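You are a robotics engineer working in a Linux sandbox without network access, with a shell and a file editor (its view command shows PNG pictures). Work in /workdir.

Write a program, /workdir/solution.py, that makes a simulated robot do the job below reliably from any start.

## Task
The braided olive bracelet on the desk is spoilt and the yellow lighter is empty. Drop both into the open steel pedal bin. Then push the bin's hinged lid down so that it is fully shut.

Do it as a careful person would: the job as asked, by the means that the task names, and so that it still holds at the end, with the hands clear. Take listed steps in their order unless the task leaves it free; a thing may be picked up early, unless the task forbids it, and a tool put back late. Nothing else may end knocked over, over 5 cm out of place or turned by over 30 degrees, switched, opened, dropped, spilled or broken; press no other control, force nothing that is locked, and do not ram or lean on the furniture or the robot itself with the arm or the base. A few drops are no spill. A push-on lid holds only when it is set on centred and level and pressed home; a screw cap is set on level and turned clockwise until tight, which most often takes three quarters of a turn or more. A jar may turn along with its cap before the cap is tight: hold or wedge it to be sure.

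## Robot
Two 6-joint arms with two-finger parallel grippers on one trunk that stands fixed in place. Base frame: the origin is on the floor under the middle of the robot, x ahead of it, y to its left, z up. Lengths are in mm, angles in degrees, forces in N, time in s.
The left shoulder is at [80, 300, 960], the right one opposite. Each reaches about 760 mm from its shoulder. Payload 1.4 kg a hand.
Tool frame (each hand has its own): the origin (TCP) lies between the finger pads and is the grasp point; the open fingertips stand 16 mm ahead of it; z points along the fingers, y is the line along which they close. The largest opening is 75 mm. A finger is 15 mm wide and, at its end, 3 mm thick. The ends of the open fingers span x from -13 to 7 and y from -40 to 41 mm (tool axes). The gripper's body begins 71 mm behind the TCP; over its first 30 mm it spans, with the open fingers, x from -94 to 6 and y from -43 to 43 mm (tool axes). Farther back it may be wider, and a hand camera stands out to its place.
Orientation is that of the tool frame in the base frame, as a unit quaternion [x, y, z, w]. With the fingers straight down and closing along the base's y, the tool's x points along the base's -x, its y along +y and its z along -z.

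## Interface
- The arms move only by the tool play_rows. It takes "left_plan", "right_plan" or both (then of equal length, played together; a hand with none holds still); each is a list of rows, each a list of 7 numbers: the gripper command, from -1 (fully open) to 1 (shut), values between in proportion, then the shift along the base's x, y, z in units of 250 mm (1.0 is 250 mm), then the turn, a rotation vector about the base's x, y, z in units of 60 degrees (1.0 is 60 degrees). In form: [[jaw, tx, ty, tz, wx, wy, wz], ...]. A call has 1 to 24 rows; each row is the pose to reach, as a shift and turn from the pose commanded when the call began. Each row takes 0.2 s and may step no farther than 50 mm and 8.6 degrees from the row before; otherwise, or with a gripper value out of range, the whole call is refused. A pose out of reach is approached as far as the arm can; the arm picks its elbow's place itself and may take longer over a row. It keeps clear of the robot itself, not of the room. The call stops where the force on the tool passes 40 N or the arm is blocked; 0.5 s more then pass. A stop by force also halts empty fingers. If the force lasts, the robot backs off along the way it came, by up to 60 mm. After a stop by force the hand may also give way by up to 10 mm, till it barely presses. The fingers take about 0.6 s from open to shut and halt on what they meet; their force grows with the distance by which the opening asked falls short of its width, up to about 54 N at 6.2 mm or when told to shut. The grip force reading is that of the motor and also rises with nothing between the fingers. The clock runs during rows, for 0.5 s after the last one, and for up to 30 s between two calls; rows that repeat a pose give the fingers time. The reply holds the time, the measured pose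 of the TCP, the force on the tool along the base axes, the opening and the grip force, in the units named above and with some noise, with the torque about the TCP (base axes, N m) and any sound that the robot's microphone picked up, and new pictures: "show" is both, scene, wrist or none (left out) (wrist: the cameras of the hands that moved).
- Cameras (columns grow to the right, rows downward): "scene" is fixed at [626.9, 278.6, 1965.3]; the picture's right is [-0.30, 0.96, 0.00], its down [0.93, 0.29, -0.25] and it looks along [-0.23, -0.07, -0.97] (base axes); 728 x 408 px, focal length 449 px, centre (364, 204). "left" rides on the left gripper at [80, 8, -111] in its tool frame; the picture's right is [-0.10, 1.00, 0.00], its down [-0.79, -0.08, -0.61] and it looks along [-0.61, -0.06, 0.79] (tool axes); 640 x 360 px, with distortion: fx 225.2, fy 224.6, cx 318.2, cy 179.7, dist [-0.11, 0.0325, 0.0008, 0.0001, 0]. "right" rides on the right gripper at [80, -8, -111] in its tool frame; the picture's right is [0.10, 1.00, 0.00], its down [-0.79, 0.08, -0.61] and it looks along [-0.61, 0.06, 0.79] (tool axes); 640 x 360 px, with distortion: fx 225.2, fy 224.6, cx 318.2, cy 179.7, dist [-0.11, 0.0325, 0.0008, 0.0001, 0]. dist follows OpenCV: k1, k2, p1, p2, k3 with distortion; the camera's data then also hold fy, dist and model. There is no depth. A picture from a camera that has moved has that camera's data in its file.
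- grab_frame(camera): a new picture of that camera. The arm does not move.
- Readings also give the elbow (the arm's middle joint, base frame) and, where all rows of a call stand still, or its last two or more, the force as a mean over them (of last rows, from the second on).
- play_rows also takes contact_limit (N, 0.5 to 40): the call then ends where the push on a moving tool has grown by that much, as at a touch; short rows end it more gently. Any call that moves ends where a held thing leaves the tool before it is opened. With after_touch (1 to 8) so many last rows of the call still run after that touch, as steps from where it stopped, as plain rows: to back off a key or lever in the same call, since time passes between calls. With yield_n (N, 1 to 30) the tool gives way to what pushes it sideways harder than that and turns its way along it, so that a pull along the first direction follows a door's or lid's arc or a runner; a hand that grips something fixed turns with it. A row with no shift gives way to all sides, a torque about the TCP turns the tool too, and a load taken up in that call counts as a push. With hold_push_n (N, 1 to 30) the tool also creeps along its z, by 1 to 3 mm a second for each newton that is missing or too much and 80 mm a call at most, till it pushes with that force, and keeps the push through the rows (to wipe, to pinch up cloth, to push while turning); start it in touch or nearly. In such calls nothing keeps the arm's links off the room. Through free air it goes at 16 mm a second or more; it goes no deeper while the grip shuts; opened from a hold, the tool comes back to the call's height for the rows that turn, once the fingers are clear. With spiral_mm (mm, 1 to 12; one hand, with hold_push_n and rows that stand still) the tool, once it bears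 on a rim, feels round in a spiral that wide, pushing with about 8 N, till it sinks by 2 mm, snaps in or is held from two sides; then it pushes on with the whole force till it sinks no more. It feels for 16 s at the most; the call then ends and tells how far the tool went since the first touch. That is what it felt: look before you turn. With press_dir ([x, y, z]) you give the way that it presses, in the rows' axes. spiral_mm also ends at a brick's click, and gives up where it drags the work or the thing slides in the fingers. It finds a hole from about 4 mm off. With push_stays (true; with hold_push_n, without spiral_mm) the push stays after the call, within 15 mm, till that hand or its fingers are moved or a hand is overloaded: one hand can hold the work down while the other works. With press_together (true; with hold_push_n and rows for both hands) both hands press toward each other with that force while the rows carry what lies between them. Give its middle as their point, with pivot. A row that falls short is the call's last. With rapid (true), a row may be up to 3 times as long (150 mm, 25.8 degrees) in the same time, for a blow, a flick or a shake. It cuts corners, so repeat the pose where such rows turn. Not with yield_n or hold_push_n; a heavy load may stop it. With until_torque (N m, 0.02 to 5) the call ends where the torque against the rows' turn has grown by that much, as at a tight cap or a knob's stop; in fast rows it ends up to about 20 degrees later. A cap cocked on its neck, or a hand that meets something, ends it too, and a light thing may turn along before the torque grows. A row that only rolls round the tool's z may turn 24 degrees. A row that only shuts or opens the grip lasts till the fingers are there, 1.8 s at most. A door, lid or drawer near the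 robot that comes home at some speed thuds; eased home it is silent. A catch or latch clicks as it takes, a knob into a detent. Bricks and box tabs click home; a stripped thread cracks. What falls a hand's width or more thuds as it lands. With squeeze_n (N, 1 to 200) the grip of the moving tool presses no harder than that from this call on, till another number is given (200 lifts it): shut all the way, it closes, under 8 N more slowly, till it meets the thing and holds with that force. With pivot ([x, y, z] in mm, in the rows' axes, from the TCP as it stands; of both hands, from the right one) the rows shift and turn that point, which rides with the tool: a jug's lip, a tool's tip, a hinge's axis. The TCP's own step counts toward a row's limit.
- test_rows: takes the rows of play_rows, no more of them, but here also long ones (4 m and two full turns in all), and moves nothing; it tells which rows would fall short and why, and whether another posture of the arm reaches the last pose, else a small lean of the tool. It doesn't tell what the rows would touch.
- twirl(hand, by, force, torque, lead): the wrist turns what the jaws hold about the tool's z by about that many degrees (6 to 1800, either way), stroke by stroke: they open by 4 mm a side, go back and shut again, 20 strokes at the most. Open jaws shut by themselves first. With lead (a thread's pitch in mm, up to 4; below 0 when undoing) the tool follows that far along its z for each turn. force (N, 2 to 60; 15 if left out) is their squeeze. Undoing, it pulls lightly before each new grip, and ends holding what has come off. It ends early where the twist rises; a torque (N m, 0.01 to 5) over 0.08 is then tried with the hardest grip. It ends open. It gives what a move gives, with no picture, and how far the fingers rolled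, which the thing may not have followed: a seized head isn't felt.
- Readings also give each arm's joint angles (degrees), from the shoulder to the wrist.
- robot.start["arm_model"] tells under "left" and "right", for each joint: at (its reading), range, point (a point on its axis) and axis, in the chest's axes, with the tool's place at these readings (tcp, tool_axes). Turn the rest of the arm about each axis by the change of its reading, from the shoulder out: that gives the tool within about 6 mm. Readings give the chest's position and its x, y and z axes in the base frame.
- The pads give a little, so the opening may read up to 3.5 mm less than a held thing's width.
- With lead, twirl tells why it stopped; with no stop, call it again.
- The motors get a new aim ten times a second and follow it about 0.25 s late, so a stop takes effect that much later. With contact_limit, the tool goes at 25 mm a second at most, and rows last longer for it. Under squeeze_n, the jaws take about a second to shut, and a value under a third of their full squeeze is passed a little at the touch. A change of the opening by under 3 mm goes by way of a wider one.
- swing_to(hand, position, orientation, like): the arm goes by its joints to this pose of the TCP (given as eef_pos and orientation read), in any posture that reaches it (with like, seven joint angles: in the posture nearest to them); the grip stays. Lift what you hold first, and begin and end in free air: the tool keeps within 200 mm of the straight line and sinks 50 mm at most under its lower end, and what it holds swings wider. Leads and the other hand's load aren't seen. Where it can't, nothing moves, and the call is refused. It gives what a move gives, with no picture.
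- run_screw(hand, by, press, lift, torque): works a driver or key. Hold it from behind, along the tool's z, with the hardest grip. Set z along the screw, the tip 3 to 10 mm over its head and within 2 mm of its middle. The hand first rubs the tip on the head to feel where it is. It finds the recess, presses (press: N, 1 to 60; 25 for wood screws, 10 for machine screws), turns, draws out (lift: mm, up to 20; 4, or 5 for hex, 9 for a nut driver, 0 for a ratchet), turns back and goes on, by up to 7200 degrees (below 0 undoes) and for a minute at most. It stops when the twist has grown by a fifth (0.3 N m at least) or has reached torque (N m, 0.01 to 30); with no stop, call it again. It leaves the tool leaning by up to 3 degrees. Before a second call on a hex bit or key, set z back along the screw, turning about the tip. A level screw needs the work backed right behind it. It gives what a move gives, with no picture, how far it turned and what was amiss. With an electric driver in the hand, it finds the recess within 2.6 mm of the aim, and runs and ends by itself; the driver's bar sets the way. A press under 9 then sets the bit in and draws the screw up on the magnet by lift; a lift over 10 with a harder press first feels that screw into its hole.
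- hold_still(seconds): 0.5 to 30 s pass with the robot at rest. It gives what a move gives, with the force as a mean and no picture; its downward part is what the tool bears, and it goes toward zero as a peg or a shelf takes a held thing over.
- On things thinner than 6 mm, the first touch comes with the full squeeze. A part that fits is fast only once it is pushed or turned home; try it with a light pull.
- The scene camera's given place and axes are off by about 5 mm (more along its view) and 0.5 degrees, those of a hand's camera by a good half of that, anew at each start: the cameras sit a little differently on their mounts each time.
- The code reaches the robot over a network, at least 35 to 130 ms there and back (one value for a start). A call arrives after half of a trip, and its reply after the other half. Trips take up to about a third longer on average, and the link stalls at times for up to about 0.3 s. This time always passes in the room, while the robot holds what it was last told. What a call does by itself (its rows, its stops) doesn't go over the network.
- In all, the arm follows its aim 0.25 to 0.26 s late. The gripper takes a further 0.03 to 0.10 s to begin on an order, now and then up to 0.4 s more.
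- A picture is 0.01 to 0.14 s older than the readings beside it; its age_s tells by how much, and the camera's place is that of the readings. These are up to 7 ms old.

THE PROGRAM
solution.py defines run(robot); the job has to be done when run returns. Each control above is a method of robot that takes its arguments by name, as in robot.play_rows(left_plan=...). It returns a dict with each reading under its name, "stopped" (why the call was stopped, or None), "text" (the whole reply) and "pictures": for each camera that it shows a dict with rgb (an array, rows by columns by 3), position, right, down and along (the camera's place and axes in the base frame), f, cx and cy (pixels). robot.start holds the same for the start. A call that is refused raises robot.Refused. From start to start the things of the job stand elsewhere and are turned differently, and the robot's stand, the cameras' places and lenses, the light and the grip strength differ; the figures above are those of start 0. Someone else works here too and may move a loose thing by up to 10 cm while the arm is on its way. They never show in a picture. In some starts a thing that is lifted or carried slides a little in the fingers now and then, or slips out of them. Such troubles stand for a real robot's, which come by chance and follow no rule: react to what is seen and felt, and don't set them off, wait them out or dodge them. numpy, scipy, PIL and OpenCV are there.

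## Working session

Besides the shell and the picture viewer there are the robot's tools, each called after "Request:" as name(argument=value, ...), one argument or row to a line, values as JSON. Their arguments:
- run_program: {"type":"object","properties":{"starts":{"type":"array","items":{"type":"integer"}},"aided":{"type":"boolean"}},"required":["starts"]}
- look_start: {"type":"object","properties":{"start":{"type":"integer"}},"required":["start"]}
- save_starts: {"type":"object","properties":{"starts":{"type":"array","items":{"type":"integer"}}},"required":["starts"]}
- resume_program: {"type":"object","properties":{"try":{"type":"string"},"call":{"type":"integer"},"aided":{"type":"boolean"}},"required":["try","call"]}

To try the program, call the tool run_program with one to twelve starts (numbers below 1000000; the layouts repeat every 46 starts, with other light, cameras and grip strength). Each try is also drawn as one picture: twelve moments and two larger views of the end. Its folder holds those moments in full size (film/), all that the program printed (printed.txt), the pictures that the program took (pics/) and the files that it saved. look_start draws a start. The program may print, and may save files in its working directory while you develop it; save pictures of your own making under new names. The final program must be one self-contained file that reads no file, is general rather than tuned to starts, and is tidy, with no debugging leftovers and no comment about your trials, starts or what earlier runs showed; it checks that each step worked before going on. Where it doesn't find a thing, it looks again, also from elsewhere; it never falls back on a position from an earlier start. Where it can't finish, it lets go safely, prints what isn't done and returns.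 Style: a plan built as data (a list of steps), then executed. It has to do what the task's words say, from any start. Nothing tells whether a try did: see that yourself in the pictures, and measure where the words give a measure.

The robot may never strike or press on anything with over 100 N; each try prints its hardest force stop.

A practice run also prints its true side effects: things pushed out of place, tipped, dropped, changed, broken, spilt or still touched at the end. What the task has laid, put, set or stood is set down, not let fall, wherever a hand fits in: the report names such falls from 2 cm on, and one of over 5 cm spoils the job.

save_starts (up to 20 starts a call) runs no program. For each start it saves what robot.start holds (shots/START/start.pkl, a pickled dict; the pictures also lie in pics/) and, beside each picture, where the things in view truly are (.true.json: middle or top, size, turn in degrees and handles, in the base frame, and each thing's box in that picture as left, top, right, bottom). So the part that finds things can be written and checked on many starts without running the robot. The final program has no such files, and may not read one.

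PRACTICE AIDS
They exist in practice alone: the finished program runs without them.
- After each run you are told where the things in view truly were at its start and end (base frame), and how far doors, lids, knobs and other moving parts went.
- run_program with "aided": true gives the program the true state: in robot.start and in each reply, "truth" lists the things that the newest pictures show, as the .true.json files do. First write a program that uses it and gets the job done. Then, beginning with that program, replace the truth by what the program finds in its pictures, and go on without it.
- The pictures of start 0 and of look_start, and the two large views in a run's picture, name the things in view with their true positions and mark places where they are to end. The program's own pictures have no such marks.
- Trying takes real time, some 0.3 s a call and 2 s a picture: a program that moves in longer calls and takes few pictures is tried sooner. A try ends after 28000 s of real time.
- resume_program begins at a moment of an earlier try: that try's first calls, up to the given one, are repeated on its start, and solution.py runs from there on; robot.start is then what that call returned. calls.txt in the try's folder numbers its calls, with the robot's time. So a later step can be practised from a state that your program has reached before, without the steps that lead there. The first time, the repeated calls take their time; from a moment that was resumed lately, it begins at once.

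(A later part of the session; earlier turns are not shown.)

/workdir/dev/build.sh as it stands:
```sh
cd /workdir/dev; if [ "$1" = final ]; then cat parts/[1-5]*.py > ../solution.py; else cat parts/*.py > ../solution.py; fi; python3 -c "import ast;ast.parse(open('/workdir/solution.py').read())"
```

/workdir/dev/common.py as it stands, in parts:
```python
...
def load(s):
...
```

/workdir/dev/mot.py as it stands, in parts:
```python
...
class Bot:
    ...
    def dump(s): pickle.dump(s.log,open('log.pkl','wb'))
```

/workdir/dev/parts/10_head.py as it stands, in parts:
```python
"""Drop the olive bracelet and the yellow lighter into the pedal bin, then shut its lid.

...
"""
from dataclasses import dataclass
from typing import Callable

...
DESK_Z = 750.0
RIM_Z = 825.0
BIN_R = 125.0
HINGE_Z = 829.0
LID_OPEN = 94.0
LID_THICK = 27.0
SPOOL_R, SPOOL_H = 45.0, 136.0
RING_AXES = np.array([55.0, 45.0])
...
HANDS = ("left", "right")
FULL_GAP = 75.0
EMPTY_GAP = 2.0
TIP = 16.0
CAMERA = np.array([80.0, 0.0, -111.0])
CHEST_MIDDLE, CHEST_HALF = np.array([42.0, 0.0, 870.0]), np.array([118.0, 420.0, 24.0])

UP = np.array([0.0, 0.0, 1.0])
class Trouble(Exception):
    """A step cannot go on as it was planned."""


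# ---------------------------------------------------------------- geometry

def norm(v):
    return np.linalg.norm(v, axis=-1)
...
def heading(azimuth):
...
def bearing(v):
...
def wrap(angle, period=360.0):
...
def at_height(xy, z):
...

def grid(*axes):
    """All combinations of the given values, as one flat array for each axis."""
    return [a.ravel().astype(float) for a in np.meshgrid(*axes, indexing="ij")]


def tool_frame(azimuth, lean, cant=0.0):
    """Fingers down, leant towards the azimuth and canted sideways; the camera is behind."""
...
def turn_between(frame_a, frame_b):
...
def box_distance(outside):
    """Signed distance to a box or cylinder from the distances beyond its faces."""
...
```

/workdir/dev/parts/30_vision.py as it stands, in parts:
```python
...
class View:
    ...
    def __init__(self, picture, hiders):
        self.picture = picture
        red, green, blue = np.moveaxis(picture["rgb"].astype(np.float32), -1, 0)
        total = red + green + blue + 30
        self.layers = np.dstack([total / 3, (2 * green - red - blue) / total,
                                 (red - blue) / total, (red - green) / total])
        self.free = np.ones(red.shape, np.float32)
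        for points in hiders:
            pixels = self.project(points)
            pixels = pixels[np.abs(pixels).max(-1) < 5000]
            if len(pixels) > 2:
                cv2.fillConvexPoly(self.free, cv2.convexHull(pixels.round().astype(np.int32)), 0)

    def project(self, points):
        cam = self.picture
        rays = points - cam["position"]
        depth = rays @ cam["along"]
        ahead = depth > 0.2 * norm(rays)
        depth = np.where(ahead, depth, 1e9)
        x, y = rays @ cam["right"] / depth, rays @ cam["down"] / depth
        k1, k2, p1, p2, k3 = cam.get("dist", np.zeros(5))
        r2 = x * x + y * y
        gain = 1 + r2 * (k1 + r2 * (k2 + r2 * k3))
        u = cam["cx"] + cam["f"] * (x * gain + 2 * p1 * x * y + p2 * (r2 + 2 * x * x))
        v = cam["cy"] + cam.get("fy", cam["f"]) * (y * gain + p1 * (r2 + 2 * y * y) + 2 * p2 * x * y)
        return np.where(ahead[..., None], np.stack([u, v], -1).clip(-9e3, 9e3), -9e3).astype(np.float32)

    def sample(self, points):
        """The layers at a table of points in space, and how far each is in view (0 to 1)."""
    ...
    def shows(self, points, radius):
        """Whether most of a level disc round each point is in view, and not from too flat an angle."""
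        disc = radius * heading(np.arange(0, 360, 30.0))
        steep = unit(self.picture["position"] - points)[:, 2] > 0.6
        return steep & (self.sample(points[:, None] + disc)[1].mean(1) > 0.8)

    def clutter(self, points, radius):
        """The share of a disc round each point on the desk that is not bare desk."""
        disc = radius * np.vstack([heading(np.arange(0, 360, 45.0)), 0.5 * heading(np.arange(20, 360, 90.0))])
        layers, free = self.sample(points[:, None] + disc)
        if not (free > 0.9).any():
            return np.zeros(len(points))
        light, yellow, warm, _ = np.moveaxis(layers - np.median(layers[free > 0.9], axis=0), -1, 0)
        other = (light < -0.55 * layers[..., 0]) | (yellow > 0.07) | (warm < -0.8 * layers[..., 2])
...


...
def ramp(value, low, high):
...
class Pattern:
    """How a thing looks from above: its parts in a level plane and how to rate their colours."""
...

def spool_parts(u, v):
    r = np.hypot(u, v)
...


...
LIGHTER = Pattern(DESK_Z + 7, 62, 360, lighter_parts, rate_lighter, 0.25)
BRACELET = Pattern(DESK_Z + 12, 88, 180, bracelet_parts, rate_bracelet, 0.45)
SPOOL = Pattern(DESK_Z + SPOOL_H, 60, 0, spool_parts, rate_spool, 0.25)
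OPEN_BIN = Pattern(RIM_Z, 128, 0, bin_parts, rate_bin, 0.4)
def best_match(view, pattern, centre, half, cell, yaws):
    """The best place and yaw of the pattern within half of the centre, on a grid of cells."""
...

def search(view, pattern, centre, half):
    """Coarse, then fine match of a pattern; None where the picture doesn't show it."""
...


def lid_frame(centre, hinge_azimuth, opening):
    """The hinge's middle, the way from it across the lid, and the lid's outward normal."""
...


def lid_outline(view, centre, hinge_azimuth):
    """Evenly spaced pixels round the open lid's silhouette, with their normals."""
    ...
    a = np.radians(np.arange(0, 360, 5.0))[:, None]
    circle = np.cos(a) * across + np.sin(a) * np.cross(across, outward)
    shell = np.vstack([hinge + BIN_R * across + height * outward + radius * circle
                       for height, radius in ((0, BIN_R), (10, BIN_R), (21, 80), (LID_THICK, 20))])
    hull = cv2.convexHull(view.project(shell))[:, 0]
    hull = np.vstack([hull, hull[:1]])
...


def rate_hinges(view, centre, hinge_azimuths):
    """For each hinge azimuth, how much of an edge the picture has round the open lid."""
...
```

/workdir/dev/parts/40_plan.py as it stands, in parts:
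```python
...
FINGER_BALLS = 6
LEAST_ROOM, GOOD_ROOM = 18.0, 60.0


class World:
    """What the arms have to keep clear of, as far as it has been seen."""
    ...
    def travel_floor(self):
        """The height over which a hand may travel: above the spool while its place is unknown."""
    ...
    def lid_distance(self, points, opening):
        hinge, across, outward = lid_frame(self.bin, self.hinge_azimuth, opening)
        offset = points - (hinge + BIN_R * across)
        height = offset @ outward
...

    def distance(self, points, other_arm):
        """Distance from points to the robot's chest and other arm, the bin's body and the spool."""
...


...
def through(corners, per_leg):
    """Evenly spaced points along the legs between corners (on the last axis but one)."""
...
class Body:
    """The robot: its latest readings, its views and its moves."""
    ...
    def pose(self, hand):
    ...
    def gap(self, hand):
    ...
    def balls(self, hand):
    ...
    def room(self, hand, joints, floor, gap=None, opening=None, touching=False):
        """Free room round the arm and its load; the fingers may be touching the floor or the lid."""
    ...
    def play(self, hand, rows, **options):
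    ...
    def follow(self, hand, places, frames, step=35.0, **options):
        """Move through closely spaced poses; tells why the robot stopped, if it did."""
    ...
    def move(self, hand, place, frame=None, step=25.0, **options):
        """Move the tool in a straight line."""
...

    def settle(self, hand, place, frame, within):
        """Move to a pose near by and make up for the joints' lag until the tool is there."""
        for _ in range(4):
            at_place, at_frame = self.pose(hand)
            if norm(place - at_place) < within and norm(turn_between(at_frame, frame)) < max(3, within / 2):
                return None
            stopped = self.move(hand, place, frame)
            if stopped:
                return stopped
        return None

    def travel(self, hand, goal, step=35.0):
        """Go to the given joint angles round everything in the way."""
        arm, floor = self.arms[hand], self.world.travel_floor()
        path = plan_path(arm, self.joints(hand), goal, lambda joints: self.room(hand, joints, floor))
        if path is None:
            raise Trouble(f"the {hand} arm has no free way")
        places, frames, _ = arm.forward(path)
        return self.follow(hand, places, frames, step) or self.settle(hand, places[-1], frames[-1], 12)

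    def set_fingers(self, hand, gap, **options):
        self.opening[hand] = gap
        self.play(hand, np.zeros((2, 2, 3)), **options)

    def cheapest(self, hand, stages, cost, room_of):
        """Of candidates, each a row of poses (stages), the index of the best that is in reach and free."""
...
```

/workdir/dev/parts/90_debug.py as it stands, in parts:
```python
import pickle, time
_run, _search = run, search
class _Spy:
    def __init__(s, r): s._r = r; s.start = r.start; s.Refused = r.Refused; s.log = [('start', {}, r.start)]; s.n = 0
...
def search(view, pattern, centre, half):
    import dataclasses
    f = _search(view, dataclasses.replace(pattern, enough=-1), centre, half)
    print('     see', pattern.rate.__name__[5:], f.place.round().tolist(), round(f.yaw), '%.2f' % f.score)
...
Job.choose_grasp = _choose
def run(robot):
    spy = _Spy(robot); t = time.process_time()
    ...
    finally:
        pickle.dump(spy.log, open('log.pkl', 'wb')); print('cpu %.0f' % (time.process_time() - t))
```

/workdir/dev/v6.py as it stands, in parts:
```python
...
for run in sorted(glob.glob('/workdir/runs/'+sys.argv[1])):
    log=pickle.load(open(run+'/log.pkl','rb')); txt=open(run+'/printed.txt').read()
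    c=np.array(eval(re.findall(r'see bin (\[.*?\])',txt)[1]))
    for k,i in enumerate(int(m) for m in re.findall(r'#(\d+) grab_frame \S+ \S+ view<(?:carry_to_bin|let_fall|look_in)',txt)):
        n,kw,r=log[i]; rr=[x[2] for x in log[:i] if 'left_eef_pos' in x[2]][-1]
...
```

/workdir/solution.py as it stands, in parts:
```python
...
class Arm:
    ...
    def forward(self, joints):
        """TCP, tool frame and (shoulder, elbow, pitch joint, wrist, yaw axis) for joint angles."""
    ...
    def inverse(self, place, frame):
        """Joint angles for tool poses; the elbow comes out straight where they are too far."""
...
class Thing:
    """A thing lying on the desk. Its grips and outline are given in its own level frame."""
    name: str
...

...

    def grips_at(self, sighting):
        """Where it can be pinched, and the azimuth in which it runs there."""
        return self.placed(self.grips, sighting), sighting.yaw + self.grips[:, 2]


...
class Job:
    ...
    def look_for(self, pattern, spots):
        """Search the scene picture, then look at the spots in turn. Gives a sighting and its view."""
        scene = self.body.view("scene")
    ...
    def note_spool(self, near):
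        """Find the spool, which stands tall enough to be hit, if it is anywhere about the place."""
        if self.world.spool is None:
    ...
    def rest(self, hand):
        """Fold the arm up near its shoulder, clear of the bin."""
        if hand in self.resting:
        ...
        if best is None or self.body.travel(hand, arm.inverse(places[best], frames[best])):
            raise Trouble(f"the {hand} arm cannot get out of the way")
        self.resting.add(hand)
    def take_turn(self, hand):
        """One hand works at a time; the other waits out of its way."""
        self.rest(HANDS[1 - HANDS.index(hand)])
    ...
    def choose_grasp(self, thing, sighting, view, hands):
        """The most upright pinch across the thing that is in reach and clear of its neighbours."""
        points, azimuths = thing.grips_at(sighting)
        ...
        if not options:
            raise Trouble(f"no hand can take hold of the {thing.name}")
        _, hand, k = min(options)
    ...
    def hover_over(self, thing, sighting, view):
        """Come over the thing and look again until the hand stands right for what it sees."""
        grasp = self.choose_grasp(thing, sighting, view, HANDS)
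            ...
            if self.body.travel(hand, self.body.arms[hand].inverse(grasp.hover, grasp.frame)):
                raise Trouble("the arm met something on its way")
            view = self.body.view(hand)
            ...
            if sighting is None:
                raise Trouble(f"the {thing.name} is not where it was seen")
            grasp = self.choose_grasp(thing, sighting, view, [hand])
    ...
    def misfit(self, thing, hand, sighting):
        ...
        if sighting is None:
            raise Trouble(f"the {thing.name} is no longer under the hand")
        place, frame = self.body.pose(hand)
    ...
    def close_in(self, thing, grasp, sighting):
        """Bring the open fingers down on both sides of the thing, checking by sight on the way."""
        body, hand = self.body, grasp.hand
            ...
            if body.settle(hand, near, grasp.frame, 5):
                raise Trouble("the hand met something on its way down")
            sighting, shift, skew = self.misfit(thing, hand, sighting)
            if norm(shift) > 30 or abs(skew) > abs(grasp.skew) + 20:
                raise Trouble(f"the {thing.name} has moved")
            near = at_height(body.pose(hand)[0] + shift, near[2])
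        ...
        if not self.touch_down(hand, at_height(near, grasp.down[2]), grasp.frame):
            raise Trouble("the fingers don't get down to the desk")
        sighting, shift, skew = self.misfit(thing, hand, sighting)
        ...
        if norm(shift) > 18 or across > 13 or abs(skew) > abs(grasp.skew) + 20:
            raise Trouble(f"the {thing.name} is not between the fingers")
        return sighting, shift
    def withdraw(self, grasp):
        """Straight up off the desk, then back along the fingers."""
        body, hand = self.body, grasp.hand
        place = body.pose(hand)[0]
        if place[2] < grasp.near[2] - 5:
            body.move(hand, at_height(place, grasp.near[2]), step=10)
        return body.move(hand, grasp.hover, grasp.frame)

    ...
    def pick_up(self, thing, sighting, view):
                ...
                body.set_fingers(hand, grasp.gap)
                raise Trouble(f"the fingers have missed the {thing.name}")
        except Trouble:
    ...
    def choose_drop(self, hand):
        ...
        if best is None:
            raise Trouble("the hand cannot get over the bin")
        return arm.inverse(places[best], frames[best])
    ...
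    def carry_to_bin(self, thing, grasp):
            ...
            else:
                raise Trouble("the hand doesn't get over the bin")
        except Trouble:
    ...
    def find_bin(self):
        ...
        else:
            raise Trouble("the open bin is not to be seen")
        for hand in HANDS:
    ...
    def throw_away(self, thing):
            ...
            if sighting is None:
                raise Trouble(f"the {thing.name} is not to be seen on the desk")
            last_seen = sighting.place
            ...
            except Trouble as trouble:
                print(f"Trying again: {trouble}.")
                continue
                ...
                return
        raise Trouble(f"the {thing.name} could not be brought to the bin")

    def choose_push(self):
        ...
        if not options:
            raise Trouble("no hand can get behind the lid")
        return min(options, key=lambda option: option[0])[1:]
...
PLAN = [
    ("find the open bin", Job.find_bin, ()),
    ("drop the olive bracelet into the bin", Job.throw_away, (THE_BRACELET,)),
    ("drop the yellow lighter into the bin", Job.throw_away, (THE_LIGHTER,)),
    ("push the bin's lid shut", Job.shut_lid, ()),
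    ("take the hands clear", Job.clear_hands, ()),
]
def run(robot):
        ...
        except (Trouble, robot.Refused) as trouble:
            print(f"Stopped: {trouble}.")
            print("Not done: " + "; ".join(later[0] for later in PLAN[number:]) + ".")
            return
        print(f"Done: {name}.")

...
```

View /workdir/view/a.png

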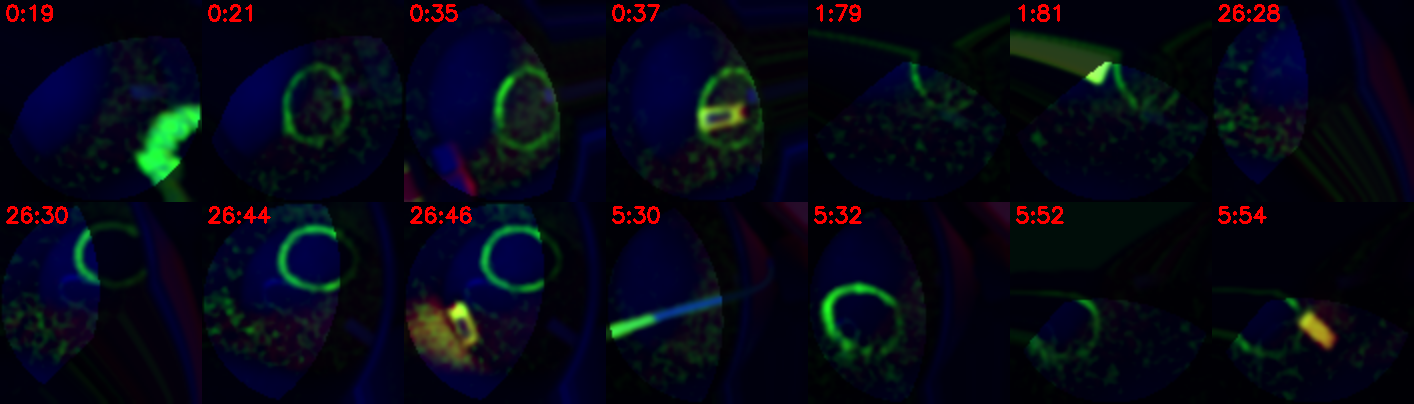

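```bash
cd /workdir/dev; cp -r parts parts_v1; python3 - <<'E'
def edit(p, *pairs):
    s=open(p).read()
    for a,b in pairs:
        assert s.count(a)==1,(p,a,s.count(a)); s=s.replace(a,b)
    open(p,'w').write(s)
def between(p,a,b):
    s=open(p).read(); return s[s.index(a):s.index(b)]

edit('parts/10_head.py',
("""RIM_Z = 825.0
BIN_R = 125.0
""","""RIM_Z, BOTTOM_Z = 825.0, 505.0
BIN_R, MOUTH_R = 125.0, 105.0
"""),
("LID_THICK = 27.0\n","LID_THICK = 38.0\nLID_PROFILE = ((0, 125), (10, 125), (21, 80), (27, 20))\nTAB_MIDDLE, TAB_HALF = np.array([265.0, 0.0, 5.0]), np.array([20.0, 40.0, 8.0])\n"),
("CAMERA = np.array([80.0, 0.0, -111.0])\n","CAMERA = np.array([80.0, 0.0, -111.0])\nCAMERA_AXES = np.array([[0.0, 1.0, 0.0], [-0.79, 0.0, -0.61], [-0.61, 0.0, 0.79]])\n"),
("def grid(*axes):","""def circle(radius, count=12):
    return radius * heading(np.linspace(0, 360, count, endpoint=False))


def grid(*axes):"""))

p='parts/30_vision.py'
edit(p,
(between(p,"        for points in hiders:","    def project("),
'''        for points in hiders:
            self.hide(points)

    def hide(self, points, invert=False):
        """Leave out what lies within the outline of the points, or else all the rest."""
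        pixels = self.project(points)
        pixels = pixels[np.abs(pixels).max(-1) < 5000]
        mask = np.zeros_like(self.free) if invert else self.free
        if len(pixels) > 2:
            cv2.fillConvexPoly(mask, cv2.convexHull(pixels.round().astype(np.int32)), float(invert))
        if invert:
            self.free *= mask

'''),
("""        disc = radius * heading(np.arange(0, 360, 30.0))
        steep""","        steep"),
("self.sample(points[:, None] + disc)[1].mean(1) > 0.8","self.sample(points[:, None] + circle(radius))[1].mean(1) > 0.8"),
("disc = radius * np.vstack([heading(np.arange(0, 360, 45.0)), 0.5 * heading(np.arange(20, 360, 90.0))])","disc = np.vstack([circle(radius, 8), circle(radius / 2, 4)])"),
("def spool_parts(u, v):",'''def rate_bracelet_in_bin(inside, outside, *quarters):
    seen = np.array([q.seen for q in quarters])
    olive = np.array([q.yellow - np.maximum(inside.yellow, outside.yellow) for q in quarters])
    return (np.maximum(np.minimum(olive, 0.05) * seen, -0.01).sum(0) / 0.1
            * ramp(-inside.light, -110, -80) * ramp(inside.seen, 0.1, 0.3))


def blob_parts(u, v):
    r = np.hypot(u, v)
    return r < 10, (r > 45) & (r < 60)


def rate_lighter_in_bin(blob, around):
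    return (ramp(blob.warm - around.warm, 0.05, 0.25) * ramp(blob.yellow - around.yellow, 0.0, 0.04)
            * ramp(-around.light, -110, -80) * ramp(blob.seen, 0.5, 0.8))


def spool_parts(u, v):'''),
("SPOOL = Pattern(","""LIGHTER_IN_BIN = Pattern(BOTTOM_Z + 7, 60, 0, blob_parts, rate_lighter_in_bin, 0.3)
BRACELET_IN_BIN = Pattern(BOTTOM_Z + 10, 88, 180, bracelet_parts, rate_bracelet_in_bin, 0.4)
SPOOL = Pattern("""),
(between(p,"def search(","def lid_frame("),
'''def search(view, pattern, centre, half, yaw=None):
    """Coarse, then fine match of a pattern, about a known yaw if given; None where it isn't shown."""
    turns = pattern.period > 0
    yaws = np.arange(0, pattern.period, 20.0) if yaw is None else yaw + np.arange(-80, 81, 20.0)
    rough = best_match(view, pattern, centre, half, 4.0, yaws if turns else [0.0])
    fine = best_match(view, pattern, rough.place, 7, 1.0, rough.yaw + np.arange(-15, 16, 3.0) if turns else [0.0])
    return fine if fine.score >= pattern.enough else None


'''),
("""    circle = np.cos(a) * across + np.sin(a) * np.cross(across, outward)
    shell = np.vstack([hinge + BIN_R * across + height * outward + radius * circle
                       for height, radius in ((0, BIN_R), (10, BIN_R), (21, 80), (LID_THICK, 20))])
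""","""    spokes = np.cos(a) * across + np.sin(a) * np.cross(across, outward)
    shell = np.vstack([hinge + BIN_R * across + height * outward + radius * spokes for height, radius in LID_PROFILE])
"""),
("def lid_outline(",'''def lid_top(radius):
    """How far the lid's outside stands off its underside, at a distance from its middle."""
    return LID_THICK - 15 * ramp(radius, 0, BIN_R) ** 2


def lid_outline('''))

p='parts/40_plan.py'
edit(p,
(between(p,"        offset = points - (hinge + BIN_R * across)","    def distance("),
'''        local = (points - hinge) @ np.array([across, np.cross(across, outward), outward]).T
        radial, height = np.hypot(local[..., 0] - BIN_R, local[..., 1]), local[..., 2]
        beyond = np.stack([radial - BIN_R - 2, np.maximum(-height, height - lid_top(radial))], -1)
        return np.minimum(box_distance(beyond), box_distance(np.abs(local - TAB_MIDDLE) - TAB_HALF))

    def bottom_in_sight(self, places, frames):
        """The share of the bin's bottom that a hand's camera sees from each of these tool poses."""
        bottom = at_height(self.bin, BOTTOM_Z) + np.vstack([circle(90, 10), circle(45, 5)])
        camera = (places + frames @ CAMERA)[:, None]
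        rays = bottom - camera
        at_rim = camera + rays * (RIM_Z - camera[..., 2:]) / rays[..., 2:]
        right, down, depth = np.moveaxis(rays @ frames @ CAMERA_AXES.T, -1, 0)
        in_picture = (np.abs(right) < 1.3 * depth) & (down > -0.75 * depth) & (down < 0.3 * depth)
        off_fingers = (down < -0.15 * depth) | (np.abs(right) > 0.5 * depth)
        return (in_picture & off_fingers & (norm((at_rim - self.bin)[..., :2]) < MOUTH_R - 10)).mean(1)

'''),
(between(p,"    def settle(","    def travel("),
'''    def settle(self, hand, place, frame, within):
        """Move to a pose near by and make up for the joints' lag until the tool is there."""
        for _ in range(4):
            at_place, at_frame = self.pose(hand)
            off, turn = place - at_place, norm(turn_between(at_frame, frame))
            if norm(off[:2]) < within and abs(off[2]) < 9 and turn < max(3, within / 2):
                return None
            stopped = self.move(hand, place, frame)
            if stopped:
                return stopped
        return None

    def touch_down(self, hand, place, frame, within):
        """Lower the tool step by step until it bears on something; tells if that is at the place's height."""
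        for _ in range(8):
            height = self.pose(hand)[0][2]
            if self.reading[f"{hand}_contact_force"][2] > TOUCH_FORCE or height < place[2] - within + 2:
                break
            self.move(hand, at_height(place, max(height - 12, place[2] - within)), frame, step=6)
        return self.pose(hand)[0][2] < place[2] + within

'''),
("""    def set_fingers(self, hand, gap, **options):
        self.opening[hand] = gap
        self.play(hand, np.zeros((2, 2, 3)), **options)
""","""    def set_fingers(self, hand, gap):
        self.opening[hand] = gap
        self.play(hand, np.zeros((2, 2, 3)))

    def shake(self, hand):
        self.play(hand, [(rise * UP, 0 * UP) for rise in (20, 0, 20, 0, 0)])
"""),
("LEAST_ROOM, GOOD_ROOM = 18.0, 60.0\n","LEAST_ROOM, GOOD_ROOM = 18.0, 60.0\nTOUCH_FORCE = 5.0\n"))
E
cat > parts/50_job.py <<'E'
# ---------------------------------------------------------------- the things to throw away

@dataclass(frozen=True)
class Thing:
    """A thing lying on the desk. Its grips and outline are given in its own level frame."""
    name: str
    on_desk: Pattern
    in_bin: Pattern
    width: float
    height: float
    grips: np.ndarray
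    outline: np.ndarray
    most_skew: float
    easy_cant: float

    @staticmethod
    def placed(points, sighting):
        along = heading(sighting.yaw)
        return sighting.place + points[:, :1] * along + points[:, 1:2] * np.cross(UP, along)

    def grips_at(self, sighting):
        """Where it can be pinched, and the azimuth in which it runs there."""
        return self.placed(self.grips, sighting), sighting.yaw + self.grips[:, 2]


def ring_points(count):
    a = np.linspace(0, 2 * np.pi, count, endpoint=False)
    tangent = np.stack([-np.sin(a), np.cos(a)], -1) * RING_AXES
    return np.column_stack([np.stack([np.cos(a), np.sin(a)], -1) * RING_AXES, bearing(tangent)])


THE_BRACELET = Thing("olive bracelet", BRACELET, BRACELET_IN_BIN, width=11, height=25,
                     grips=ring_points(36), outline=ring_points(12), most_skew=30, easy_cant=10)
THE_LIGHTER = Thing("yellow lighter", LIGHTER, LIGHTER_IN_BIN, width=24, height=12,
                    grips=np.array([[5.0, 0.0, 0.0]]), outline=np.array([[-28.0, 0.0], [0.0, 0.0], [28.0, 0.0]]),
                    most_skew=45, easy_cant=6)

PADS = np.array([0.0, 0.0, 10.0])
WORK_MIDDLE, WORK_HALF = np.array([400.0, 100.0]), 750.0
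OVER_MOUTH = 65.0


@dataclass
class Grasp:
    hand: str
    frame: np.ndarray
    gap: float
    skew: float
    down: np.ndarray
    near: np.ndarray
    hover: np.ndarray


# ---------------------------------------------------------------- the job

class Job:
    def __init__(self, robot):
        self.world = World()
        self.body = Body(robot, self.world)
        self.resting = set()
        self.holding = None

    # -- looking

    def nearest_hand(self, point):
        return min(HANDS, key=lambda hand: norm(point - self.body.arms[hand].base))

    def look_from(self, hand, places, frames, cost):
        """Go to the best of these poses; the hand camera's view, or None if it gets to none."""
        arm, floor = self.body.arms[hand], self.world.travel_floor()
        best, _ = self.body.cheapest(hand, [(places, frames)], cost, lambda _, q: self.body.room(hand, q, floor))
        if best is None:
            return None
        self.take_turn(hand)
        try:
            self.body.travel(hand, arm.inverse(places[best], frames[best]))
        except Trouble:
            return None
        return self.body.view(hand)

    def look_at(self, point):
        """Bring a hand's camera high over the point."""
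        hand = self.nearest_hand(point)
        aside, lean, slant, height = grid(range(-60, 61, 20), range(-10, 51, 10), (0, 12, 24, 36, 46),
                                          (1040, 1080, 1120, 1160, 1200))
        azimuth = bearing(point - self.body.arms[hand].base) + aside
        frames = tool_frame(azimuth, lean)
        back = (height - point[2]) * np.tan(np.radians(slant))
        camera = at_height(point, 0) + height[:, None] * UP - back[:, None] * heading(azimuth)
        off_middle = np.abs(slant - lean - 17)
        cost = (slant / 20) ** 2 + (aside / 60) ** 2 + ((1200 - height) / 70) ** 2 + (off_middle / 7) ** 4
        cost[off_middle > 12] = np.inf
        return self.look_from(hand, camera - frames @ CAMERA, frames, cost)

    def look_for(self, pattern, spots, refuted=()):
        """Search the scene picture, then look at the spots in turn. Gives a sighting and its view."""
        view = None
        while True:
            scene = self.body.view("scene")
            for place in refuted:
                scene.hide(place + circle(pattern.radius * 0.7))
            sighting = search(scene, pattern, WORK_MIDDLE, WORK_HALF)
            if sighting:
                return sighting, scene
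            if view is None:
                spots = spots[np.argsort(scene.shows(spots, 60), kind="stable")]
            else:
                sighting = search(view, pattern, spots[0], 260)
                if sighting:
                    return sighting, view
                spots = spots[1:][~view.shows(spots, 45)[1:]]
            view = None
            while len(spots) and (view := self.look_at(spots[0])) is None:
                spots = spots[1:]
            if view is None:
                return None, None

    def desk_spots(self, first):
        """Places in reach that the scene picture doesn't show to be off the desk, nearest to the first in front."""
        x, y = grid(np.arange(100, 801, 140), np.arange(-600, 901, 140))
        spots = np.column_stack([x, y, np.full_like(x, DESK_Z)])
        reach = np.min([norm(spots[:, :2] - arm.base[:2]) for arm in self.body.arms.values()], axis=0)
        spots = spots[(reach > 200) & (reach < 720)]
        layers, free = self.body.view("scene").sample(spots[:, None] + circle(60))
        wood = ((layers[..., 2] > 0.1) & (free > 0.5)).any(1)
        if not wood.any():
            return spots
        to_desk = norm(spots[:, None] - spots[wood]).min(1)
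        order = np.argsort(norm(spots[:, :2] - first[:2]) + 3 * to_desk)
        return spots[order][(wood | ((to_desk < 300) & (free.mean(1) < 0.6)))[order]]

    def note_bin(self, view, centre, half, moved=0.0):
        """Take the open bin's place and hinge from the view, if it lies at least so far from the old one."""
        sighting = search(view, OPEN_BIN, centre, half)
        if sighting and norm(sighting.place[:2] - centre[:2]) >= moved:
            azimuths = np.arange(0, 360, 2.0)
            self.world.bin = sighting.place
            self.world.hinge_azimuth = azimuths[rate_hinges(view, sighting.place, azimuths).argmax()]
        return sighting is not None

    def note_spool(self, near):
        """Find the spool, which stands tall enough to be hit, if it is anywhere about the place."""
        if self.world.spool is None:
            outward = bearing(near - self.body.arms[self.nearest_hand(near)].base)
            around = at_height(near, SPOOL.z) + 120 * heading(outward + np.array([0, -60, 60, -120, 120, 180]))
            sighting, _ = self.look_for(SPOOL, around)
            self.world.spool = sighting.place if sighting else None

    def poses_over_bin(self, hand, point, shorts, heights):
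        """Tool poses that bring a point of the tool frame over the bin, and what each costs."""
        aside, lean, roll, short, height = grid(range(-40, 41, 20), range(-10, 81, 10), range(-90, 91, 30),
                                                shorts, heights)
        toward = bearing(self.world.bin - self.body.arms[hand].base)
        frames = tool_frame(toward + aside, lean) @ Rotation.from_euler("z", roll[:, None], degrees=True).as_matrix()
        middle = self.world.bin - 12 * heading(self.world.hinge_azimuth)
        places = middle - short[:, None] * heading(toward) + height[:, None] * UP - frames @ point
        cost = ((lean / 40) ** 2 + (short / (0.4 * max(shorts))) ** 2 + ((height - min(heights)) / 60) ** 2
                + (norm(turn_between(self.body.pose(hand)[1], frames)) / 120) ** 2)
        return places, frames, cost

    def shows_in_bin(self, view, thing):
        view.hide(self.world.bin + circle(MOUTH_R, 24), invert=True)
        return search(view, thing.in_bin, self.world.bin, BIN_R) is not None

    def look_in_bin(self, thing):
        """Whether a hand's camera, brought over the bin, finds the thing on its bottom."""
        hand = self.nearest_hand(self.world.bin)
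        places, frames, cost = self.poses_over_bin(hand, CAMERA, (0, 30, 60, 90), (130, 170, 210))
        view = self.look_from(hand, places, frames, cost + 20 * (1 - self.world.bottom_in_sight(places, frames)))
        return view is not None and self.shows_in_bin(view, thing)

    # -- resting

    def rest(self, hand):
        """Fold the arm up near its shoulder, clear of the bin."""
        if hand in self.resting:
            return
        arm, floor = self.body.arms[hand], self.world.travel_floor()
        swing, radius, height = grid(np.arange(0, 76, 15), (230, 270), (960, 990))
        azimuth = swing * np.sign(arm.base[1])
        places = at_height(arm.base, 0) + radius[:, None] * heading(azimuth) + height[:, None] * UP
        frames = tool_frame(azimuth, 10 + 0 * azimuth)
        cost = (swing / 40) ** 2
        if self.world.bin is not None:
            cost += (np.maximum(340 - norm(places[:, :2] - self.world.bin[:2]), 0) / 30) ** 2
        best, _ = self.body.cheapest(hand, [(places, frames)], cost, lambda _, q: self.body.room(hand, q, floor))
        if best is not None:
            for _ in range(2):
                if not self.body.travel(hand, arm.inverse(places[best], frames[best])):
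                    self.resting.add(hand)
                    return
        raise Trouble(f"the {hand} arm cannot get out of the way")

    def take_turn(self, hand):
        """One hand works at a time; the other waits out of its way."""
        self.rest(HANDS[1 - HANDS.index(hand)])
        self.resting.discard(hand)

    # -- picking up

    def choose_grasp(self, thing, sighting, view, hovering=None):
        """The most upright pinch across the thing that is in reach and clear of its neighbours."""
        points, azimuths = thing.grips_at(sighting)
        many = len(points) > 1
        index, skew, flip, lean, cant = grid(
            range(0, len(points), 2), np.arange(-thing.most_skew, thing.most_skew + 1, 15 if many else 5), (0, 180),
            np.arange(-24, 43, 6 if many else 3), np.arange(-15, 16, 5 if many else 3))
        index = index.astype(int)
        frames = tool_frame(azimuths[index] + skew + flip, lean, cant)
        slant = np.radians(np.abs(skew))
        gaps = np.minimum(thing.width / np.cos(slant) + 20 * np.tan(slant) + 32, FULL_GAP)
        down = points[index] - frames @ PADS
        down[:, 2] = DESK_Z - TIP * frames[:, 2, 2] + gaps / 2 * np.abs(frames[:, 2, 1])
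        near = down + (thing.height + 20) * UP
        rise = self.world.travel_floor() + 50 - (DESK_Z + thing.height + 20)
        hover = near + rise * frames[:, :, 2] / frames[:, 2:, 2]
        cost = (skew / 25) ** 2 + (lean / 30) ** 2 + (cant / thing.easy_cant) ** 2
        for side in (-1, 1):
            beside = points + side * (thing.width / 2 + 22) * heading(azimuths + 90)
            cost += 8 * view.clutter(beside, 13)[index]
        stages = [(down, frames), (near, frames), ((near + hover) / 2, frames), (hover, frames)]
        options = []
        for hand in [hovering] if hovering else HANDS:
            place, frame = self.body.pose(hand)
            turn = norm(turn_between(frame, frames))
            change = ramp(turn, 0, 60) + ramp(norm(hover - place), 0, 80) if hovering else (turn / 120) ** 2
            best, total = self.body.cheapest(hand, stages, cost + change, lambda _, q, hand=hand: self.body.room(
                hand, q, DESK_Z - 25, gap=gaps.mean(), touching=True))
            if best is not None:
                options.append((total + 4 * (hand != self.nearest_hand(sighting.place)), hand, best))
        if not options:
            raise Trouble(f"no hand can take hold of the {thing.name}")
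        _, hand, k = min(options)
        return Grasp(hand, frames[k], gaps[k], skew[k], down[k], near[k], hover[k])

    def hover(self, grasp):
        self.body.opening[grasp.hand] = min(grasp.gap, 0 if self.holding else FULL_GAP)
        if self.body.travel(grasp.hand, self.body.arms[grasp.hand].inverse(grasp.hover, grasp.frame)):
            raise Trouble("the arm met something on its way")

    def come_over(self, thing, sighting, view):
        """Come over the thing and look again until the hand stands right for what it sees."""
        grasp = self.choose_grasp(thing, sighting, view)
        hand = grasp.hand
        self.take_turn(hand)
        self.hover(grasp)
        for _ in range(3):
            view = self.body.view(hand)
            sighting = search(view, thing.on_desk, sighting.place, 150)
            if sighting is None:
                raise NotThere(f"the {thing.name} is not where it was seen")
            grasp = self.choose_grasp(thing, sighting, view, hand)
            place, frame = self.body.pose(hand)
            if norm(grasp.hover - place) < 35 and norm(turn_between(frame, grasp.frame)) < 20:
                break
            self.hover(grasp)
        return grasp, sighting

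    def misfit(self, thing, grasp, sighting):
        """Look closely: the new sighting, the level shift from the pads to its grip, and that across the gap."""
        sighting = search(self.body.view(grasp.hand), thing.on_desk, sighting.place, 50, sighting.yaw)
        if sighting is None:
            raise Trouble(f"the {thing.name} is no longer under the hand")
        place, frame = self.body.pose(grasp.hand)
        points, azimuths = thing.grips_at(sighting)
        shifts = (points - place - frame @ PADS) * [1, 1, 0]
        k = norm(shifts).argmin()
        skew = wrap(bearing(frame[:, 1]) - 90 - azimuths[k], 180)
        if norm(shifts[k]) > 40 or abs(skew) > abs(grasp.skew) + 25:
            raise Trouble(f"the {thing.name} has moved")
        return sighting, shifts[k], abs(shifts[k] @ frame[:, 1])

    def close_in(self, thing, grasp, sighting):
        """Bring the open fingers down on both sides of the thing, checking by sight on the way."""
        body, hand = self.body, grasp.hand
        body.opening[hand] = grasp.gap
        near = grasp.near
        for _ in range(4):
            if body.settle(hand, near, grasp.frame, 6):
                raise Trouble("the hand met something on its way down")
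            sighting, shift, across = self.misfit(thing, grasp, sighting)
            near = at_height(body.pose(hand)[0] + shift, near[2])
            down = at_height(near, grasp.down[2])
            joints = body.arms[hand].inverse(np.array([near, down]), np.array([grasp.frame] * 2))
            if body.room(hand, joints, DESK_Z - 25, touching=True).min() < 0:
                raise Trouble(f"the hand has no room round the {thing.name}")
            if across < 7 and norm(shift) < 14:
                break
        if not body.touch_down(hand, down, grasp.frame, 8):
            raise Trouble("the fingers don't get down to the desk")
        sighting, shift, across = self.misfit(thing, grasp, sighting)
        if across > 14 or norm(shift) > 28:
            raise Trouble(f"the {thing.name} is not between the fingers")
        return sighting, shift

    def withdraw(self, grasp):
        """Straight up off the desk, then back along the fingers."""
        body, hand = self.body, grasp.hand
        place = body.pose(hand)[0]
        if place[2] < grasp.near[2] - 5 and body.move(hand, at_height(place, grasp.near[2] + 8), step=10):
            place = body.pose(hand)[0]
        body.move(hand, grasp.hover, grasp.frame)

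    def holds(self, thing, hand):
        return EMPTY_GAP < self.body.gap(hand) < 1.6 * thing.width + 12

    def pick_up(self, thing, sighting, view):
        body = self.body
        grasp, sighting = self.come_over(thing, sighting, view)
        hand = grasp.hand
        try:
            sighting, shift = self.close_in(thing, grasp, sighting)
            body.set_fingers(hand, 0)
            if not self.holds(thing, hand):
                body.set_fingers(hand, grasp.gap)
                raise Trouble(f"the fingers have missed the {thing.name}")
            place, frame = body.pose(hand)
            outline = thing.placed(thing.outline, sighting) - shift
            body.load[hand] = np.column_stack([(outline - place) @ frame, np.full(len(outline), 16.0)])
            self.holding = grasp
        finally:
            self.withdraw(grasp)

    # -- dropping

    def choose_drop(self, hand):
        """Joint angles that hold the load low over the bin, so that it falls clear of the fingers."""
        middle = self.body.load[hand][:, :3].mean(0)
        places, frames, cost = self.poses_over_bin(hand, middle, (0, 15, 30, 45), (45, 75, 105, 135))
        hanging = np.maximum(-frames[:, 2, :2] @ middle[:2] - 20, 0)
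        cost += (hanging / 6) ** 2 + (frames[:, 2, 1] / 0.6) ** 4 + 1 - self.world.bottom_in_sight(places, frames)
        best, _ = self.body.cheapest(hand, [(places, frames)], cost,
                                     lambda _, q: self.body.room(hand, q, RIM_Z - 15, gap=FULL_GAP))
        if best is None:
            raise Trouble("the hand cannot get over the bin")
        return self.body.arms[hand].inverse(places[best], frames[best])

    def load_place(self, hand):
        place, frame = self.body.pose(hand)
        return place + frame @ self.body.load[hand][:, :3].mean(0)

    def off_bin(self, point):
        return norm((point - self.world.bin)[:2])

    def let_go(self, gap):
        hand, self.holding = self.holding.hand, None
        self.body.load[hand] = None
        self.body.set_fingers(hand, gap)

    def put_back(self):
        """Lay what is held down where it was taken."""
        grasp = self.holding
        if grasp is not None:
            if self.body.gap(grasp.hand) > EMPTY_GAP:
                self.hover(grasp)
                self.body.move(grasp.hand, grasp.near, grasp.frame)
                self.body.touch_down(grasp.hand, grasp.down, grasp.frame, 8)
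                self.let_go(grasp.gap)
                self.withdraw(grasp)
            else:
                self.let_go(grasp.gap)

    def carry_to_bin(self, thing):
        """Carry the thing over the bin and let it fall. Gives the place where it left the hand."""
        body, hand = self.body, self.holding.hand
        self.note_bin(body.view("scene"), self.world.bin, 120, moved=25)
        for _ in range(4):
            where = self.load_place(hand)
            if body.gap(hand) < EMPTY_GAP or self.off_bin(where) < OVER_MOUTH:
                self.let_go(FULL_GAP)
                return where
            body.travel(hand, self.choose_drop(hand), step=30)
        raise Trouble("the hand doesn't get over the bin")

    def has_landed(self, thing, hand):
        """Whether the thing is seen on the bin's bottom, from where the hand is or from a better place."""
        if self.shows_in_bin(self.body.view(hand), thing):
            return True
        self.body.shake(hand)
        return self.look_in_bin(thing)

    # -- shutting the lid

    def choose_push(self):
        """The hand, and its poses from behind the open lid to the top of the shut one."""
        world = self.world
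        openings = np.array([LID_OPEN, LID_OPEN, 80, 65, 50, 35, 20, 8, 0])
        off_lid = np.array([50, 0, 0, 0, 0, 0, 0, 0, 0])
        radius, aside, turn, lean_from, lean_to = grid((140, 170, 200), (-40, 0, 40), range(-60, 61, 20),
                                                       range(20, 81, 15), range(10, 71, 10))
        top = lid_top(np.hypot(radius - BIN_R, aside))
        options = []
        for hand in HANDS:
            azimuth = bearing(world.bin - self.body.arms[hand].base) + turn
            stages, facing = [], []
            for opening, off in zip(openings, off_lid):
                hinge, across, outward = lid_frame(world.bin, world.hinge_azimuth, opening)
                tips = (hinge + radius[:, None] * across + aside[:, None] * np.cross(across, outward)
                        + (top + off)[:, None] * outward)
                frames = tool_frame(azimuth, lean_to + (lean_from - lean_to) * opening / LID_OPEN)
                stages.append((tips - TIP * frames[:, :, 2], frames))
                facing.append(-frames[:, :, 2] @ outward)
            cost = (3 * (1 - np.min(facing, axis=0)) ** 2 + (aside / 50) ** 2 + ((radius - 190) / 60) ** 2
                    + (lean_to / 60) ** 2 + (turn / 80) ** 2)
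            best, total = self.body.cheapest(hand, stages, cost, lambda k, q, hand=hand: self.body.room(
                hand, q, RIM_Z - 15, gap=0, opening=openings[k], touching=True))
            if best is not None:
                options.append((total, hand, np.array([p[best] for p, _ in stages]),
                                np.array([f[best] for _, f in stages])))
        if not options:
            raise Trouble("no hand can get behind the lid")
        return min(options, key=lambda option: option[0])[1:]

    def push_lid(self):
        """Push the lid over from behind and follow it down. Tells whether the fingers felt it lie shut."""
        body = self.body
        hand, places, frames = self.choose_push()
        arm = body.arms[hand]
        joints = arm.inverse(places, frames)
        self.take_turn(hand)
        body.set_fingers(hand, 0)
        if body.travel(hand, joints[0]):
            return False
        if body.follow(hand, *arm.forward(through(joints[:-1], 20))[:2], step=12):
            return False
        down = body.touch_down(hand, places[-1], frames[-1], 15)
        self.world.opening = 0.0
        body.move(hand, places[-3], frames[-3])
        return down

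    # -- the steps of the plan

    def find_bin(self):
        for hand, camera in ((None, "scene"), ("left", "scene"), ("right", "scene"), (None, "left"), (None, "right")):
            if hand:
                self.rest(hand)
            if self.note_bin(self.body.view(camera), WORK_MIDDLE, WORK_HALF):
                break
        else:
            raise Trouble("the open bin is not to be seen")
        for hand in HANDS:
            centres, _ = self.body.balls(hand)
            if norm(centres[:, :2] - self.world.bin[:2]).min() < BIN_R:
                self.rest(hand)
        scene = self.body.view("scene")
        self.note_bin(scene, self.world.bin, 40)
        spool = search(scene, SPOOL, WORK_MIDDLE, WORK_HALF)
        self.world.spool = spool.place if spool else None

    def throw_away(self, thing):
        last_seen, over_bin, refuted = self.world.bin, False, []
        for _ in range(8):
            sighting, view = self.look_for(thing.on_desk, self.desk_spots(last_seen), refuted)
            if sighting is None:
                if over_bin:
                    return
                raise Trouble(f"the {thing.name} is not to be seen on the desk")
            last_seen = sighting.place
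            try:
                self.note_spool(sighting.place)
                self.pick_up(thing, sighting, view)
                hand = self.holding.hand
                last_seen, refuted = self.carry_to_bin(thing), []
                over_bin = self.off_bin(last_seen) < OVER_MOUTH
                if self.off_bin(last_seen) < 2 * BIN_R and self.has_landed(thing, hand):
                    return
                print(f"Looking again: the {thing.name} is not seen in the bin.")
            except Trouble as trouble:
                print(f"Trying again: {trouble}.")
                self.put_back()
                if isinstance(trouble, NotThere):
                    refuted.append(sighting.place)
        raise Trouble(f"the {thing.name} could not be brought to the bin")

    def shut_lid(self):
        felt_shut = False
        for pushes_left in (3, 2, 1, 0):
            self.clear_hands()
            if self.note_bin(self.body.view("scene"), self.world.bin, 120):
                self.world.opening = LID_OPEN
            elif felt_shut:
                return
            if pushes_left:
                felt_shut = self.push_lid()
        raise Trouble("the lid does not lie fully shut")

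    def clear_hands(self):
        self.put_back()
        for hand in HANDS:
            self.rest(hand)


PLAN = [
    ("find the open bin", Job.find_bin, ()),
    ("drop the olive bracelet into the bin", Job.throw_away, (THE_BRACELET,)),
    ("drop the yellow lighter into the bin", Job.throw_away, (THE_LIGHTER,)),
    ("push the bin's lid shut", Job.shut_lid, ()),
    ("take the hands clear", Job.clear_hands, ()),
]


def run(robot):
    job = Job(robot)
    for number, (name, step, arguments) in enumerate(PLAN):
        try:
            step(job, *arguments)
        except (Trouble, robot.Refused) as trouble:
            print(f"Stopped: {trouble}.")
            print("Not done: " + "; ".join(later[0] for later in PLAN[number:]) + ".")
            with suppress(Trouble, robot.Refused):
                job.clear_hands()
            return
        print(f"Done: {name}.")
E
python3 - <<'E'
p='/workdir/dev/parts/10_head.py'; s=open(p).read()
s=s.replace("from dataclasses import dataclass\n","from contextlib import suppress\nfrom dataclasses import dataclass\n")
s=s.replace('''    """A step cannot go on as it was planned."""
''','''    """A step cannot go on as it was planned."""


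class NotThere(Trouble):
    """A sighting has turned out wrong."""
''')
open(p,'w').write(s)
p='/workdir/dev/parts/50_job.py'; s=open(p).read()
s=s.replace('''            raise Trouble(f"no hand can take hold of the {thing.name}")''','''            raise NotThere(f"no hand can take hold of the {thing.name} where it was seen")''')
s=s.replace('''        if place[2] < grasp.near[2] - 5 and body.move(hand, at_height(place, grasp.near[2] + 8), step=10):
            place = body.pose(hand)[0]
''','''        if place[2] < grasp.near[2] - 5:
            body.move(hand, at_height(place, grasp.near[2] + 8), step=10)
''')
s=s.replace("        self.body.opening[grasp.hand] = min(grasp.gap, 0 if self.holding else FULL_GAP)\n","        if not self.holding:\n            self.body.opening[grasp.hand] = grasp.gap\n")
open(p,'w').write(s)
p='/workdir/dev/parts/90_debug.py'; s=open(p).read()
s=s.replace("def search(view, pattern, centre, half):","def search(view, pattern, centre, half, yaw=None):").replace("enough=-1), centre, half)","enough=-1), centre, half, yaw)")
s=s.replace("def run(robot):","""_td = Body.touch_down
def _touch(self, hand, place, frame, within):
    r = _td(self, hand, place, frame, within); print('     touch', r, (self.pose(hand)[0] - place).round().tolist(), 'Fz', self.reading[hand + '_contact_force'][2]); return r
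Body.touch_down = _touch
_lg = Job.let_go
def _let_go(self, gap):
    h = self.holding.hand; f = self.body.pose(h)[1]
    print('     letgo', 'held' if self.body.gap(h) > 2 else 'SLIPPED', self.load_place(h).round().tolist(), 'off %d lean %d yz %.2f' % (self.off_bin(self.load_place(h)), np.degrees(np.arccos(-f[2, 2])), f[2, 1])); _lg(self, gap)
Job.let_go = _let_go
def run(robot):""")
s=s.replace("""        pickle.dump(""","""        print('\\n' * 3000); pickle.dump(""")
open(p,'w').write(s)
E
bash build.sh; python3 -m pyflakes ../solution.py 2>/dev/null | head; python3 -c "import sys; sys.path.insert(0,'/workdir'); import solution"
```

```text
(no output)
```

```bash
cd /workdir/dev; python3 - <<'E'
p='parts/90_debug.py'; s=open(p).read()
s=s.replace("print('\\n' * 3000); ","").replace("print(","_p(")
s=s.replace("_run, _search = run, search\n","""_run, _search, _print, _f = run, search, print, None
def _p(*a):
    global _f
    _f = _f or open('dbg.txt', 'w'); _print(*a, file=_f, flush=True)
def print(*a):
    _p(*a)
    if not a[0].startswith('Done'): _print(*a)
""")
open(p,'w').write(s)
E
bash build.sh; cat > summ.py <<'E'
import sys,glob,re
for run in sorted(glob.glob('/workdir/runs/'+sys.argv[1])):
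    print('==',run.split('/')[-1]); out=[]
    for l in open(run+'/dbg.txt'):
        l=l.strip()
        if l.startswith('#'):
            if 'stopped' in l or 'reach' in l: out.append('\n  '+l[:150]+'\n  ')
            elif 'look_from' in l and 'grab' in l: out.append('LOOK')
            elif 'set_fingers<pick_up' in l: out.append('GAP'+re.findall(r'gap (\S+)',l)[0])
            last=l
        elif l.startswith('see'):
            m=re.match(r'see (\S+) \[(.*?), (.*?), .*\] (\S+) (\S+)',l); n=m[1]
            n={'bracelet':'br','lighter':'li','bracelet_in_bin':'brIN','lighter_in_bin':'liIN'}.get(n,n)
            cam='S' if "'scene'" in last else 'w'
            out.append('%s.%s(%d,%d)%s'%(cam,n,float(m[2]),float(m[3]),m[5]))
        elif l.startswith('grasp'):
            m=re.search(r'grasp (\w).*lean (\S+) cant (\S+) skew (\S+).*room (\S+)',l); out.append('G%s[l%s c%s s%s r%s]'%m.groups())
        elif l.startswith('Done'): out.append('\n  ')
        else: out.append('<'+l+'>')
    print('  '+' '.join(out))
E
sed -i 's#/printed.txt#/dbg.txt#; s#(?:carry_to_bin|let_fall|look_in)#(?:has_landed|look_from<look_in)#' v6.py
```

```text
(no output)
```

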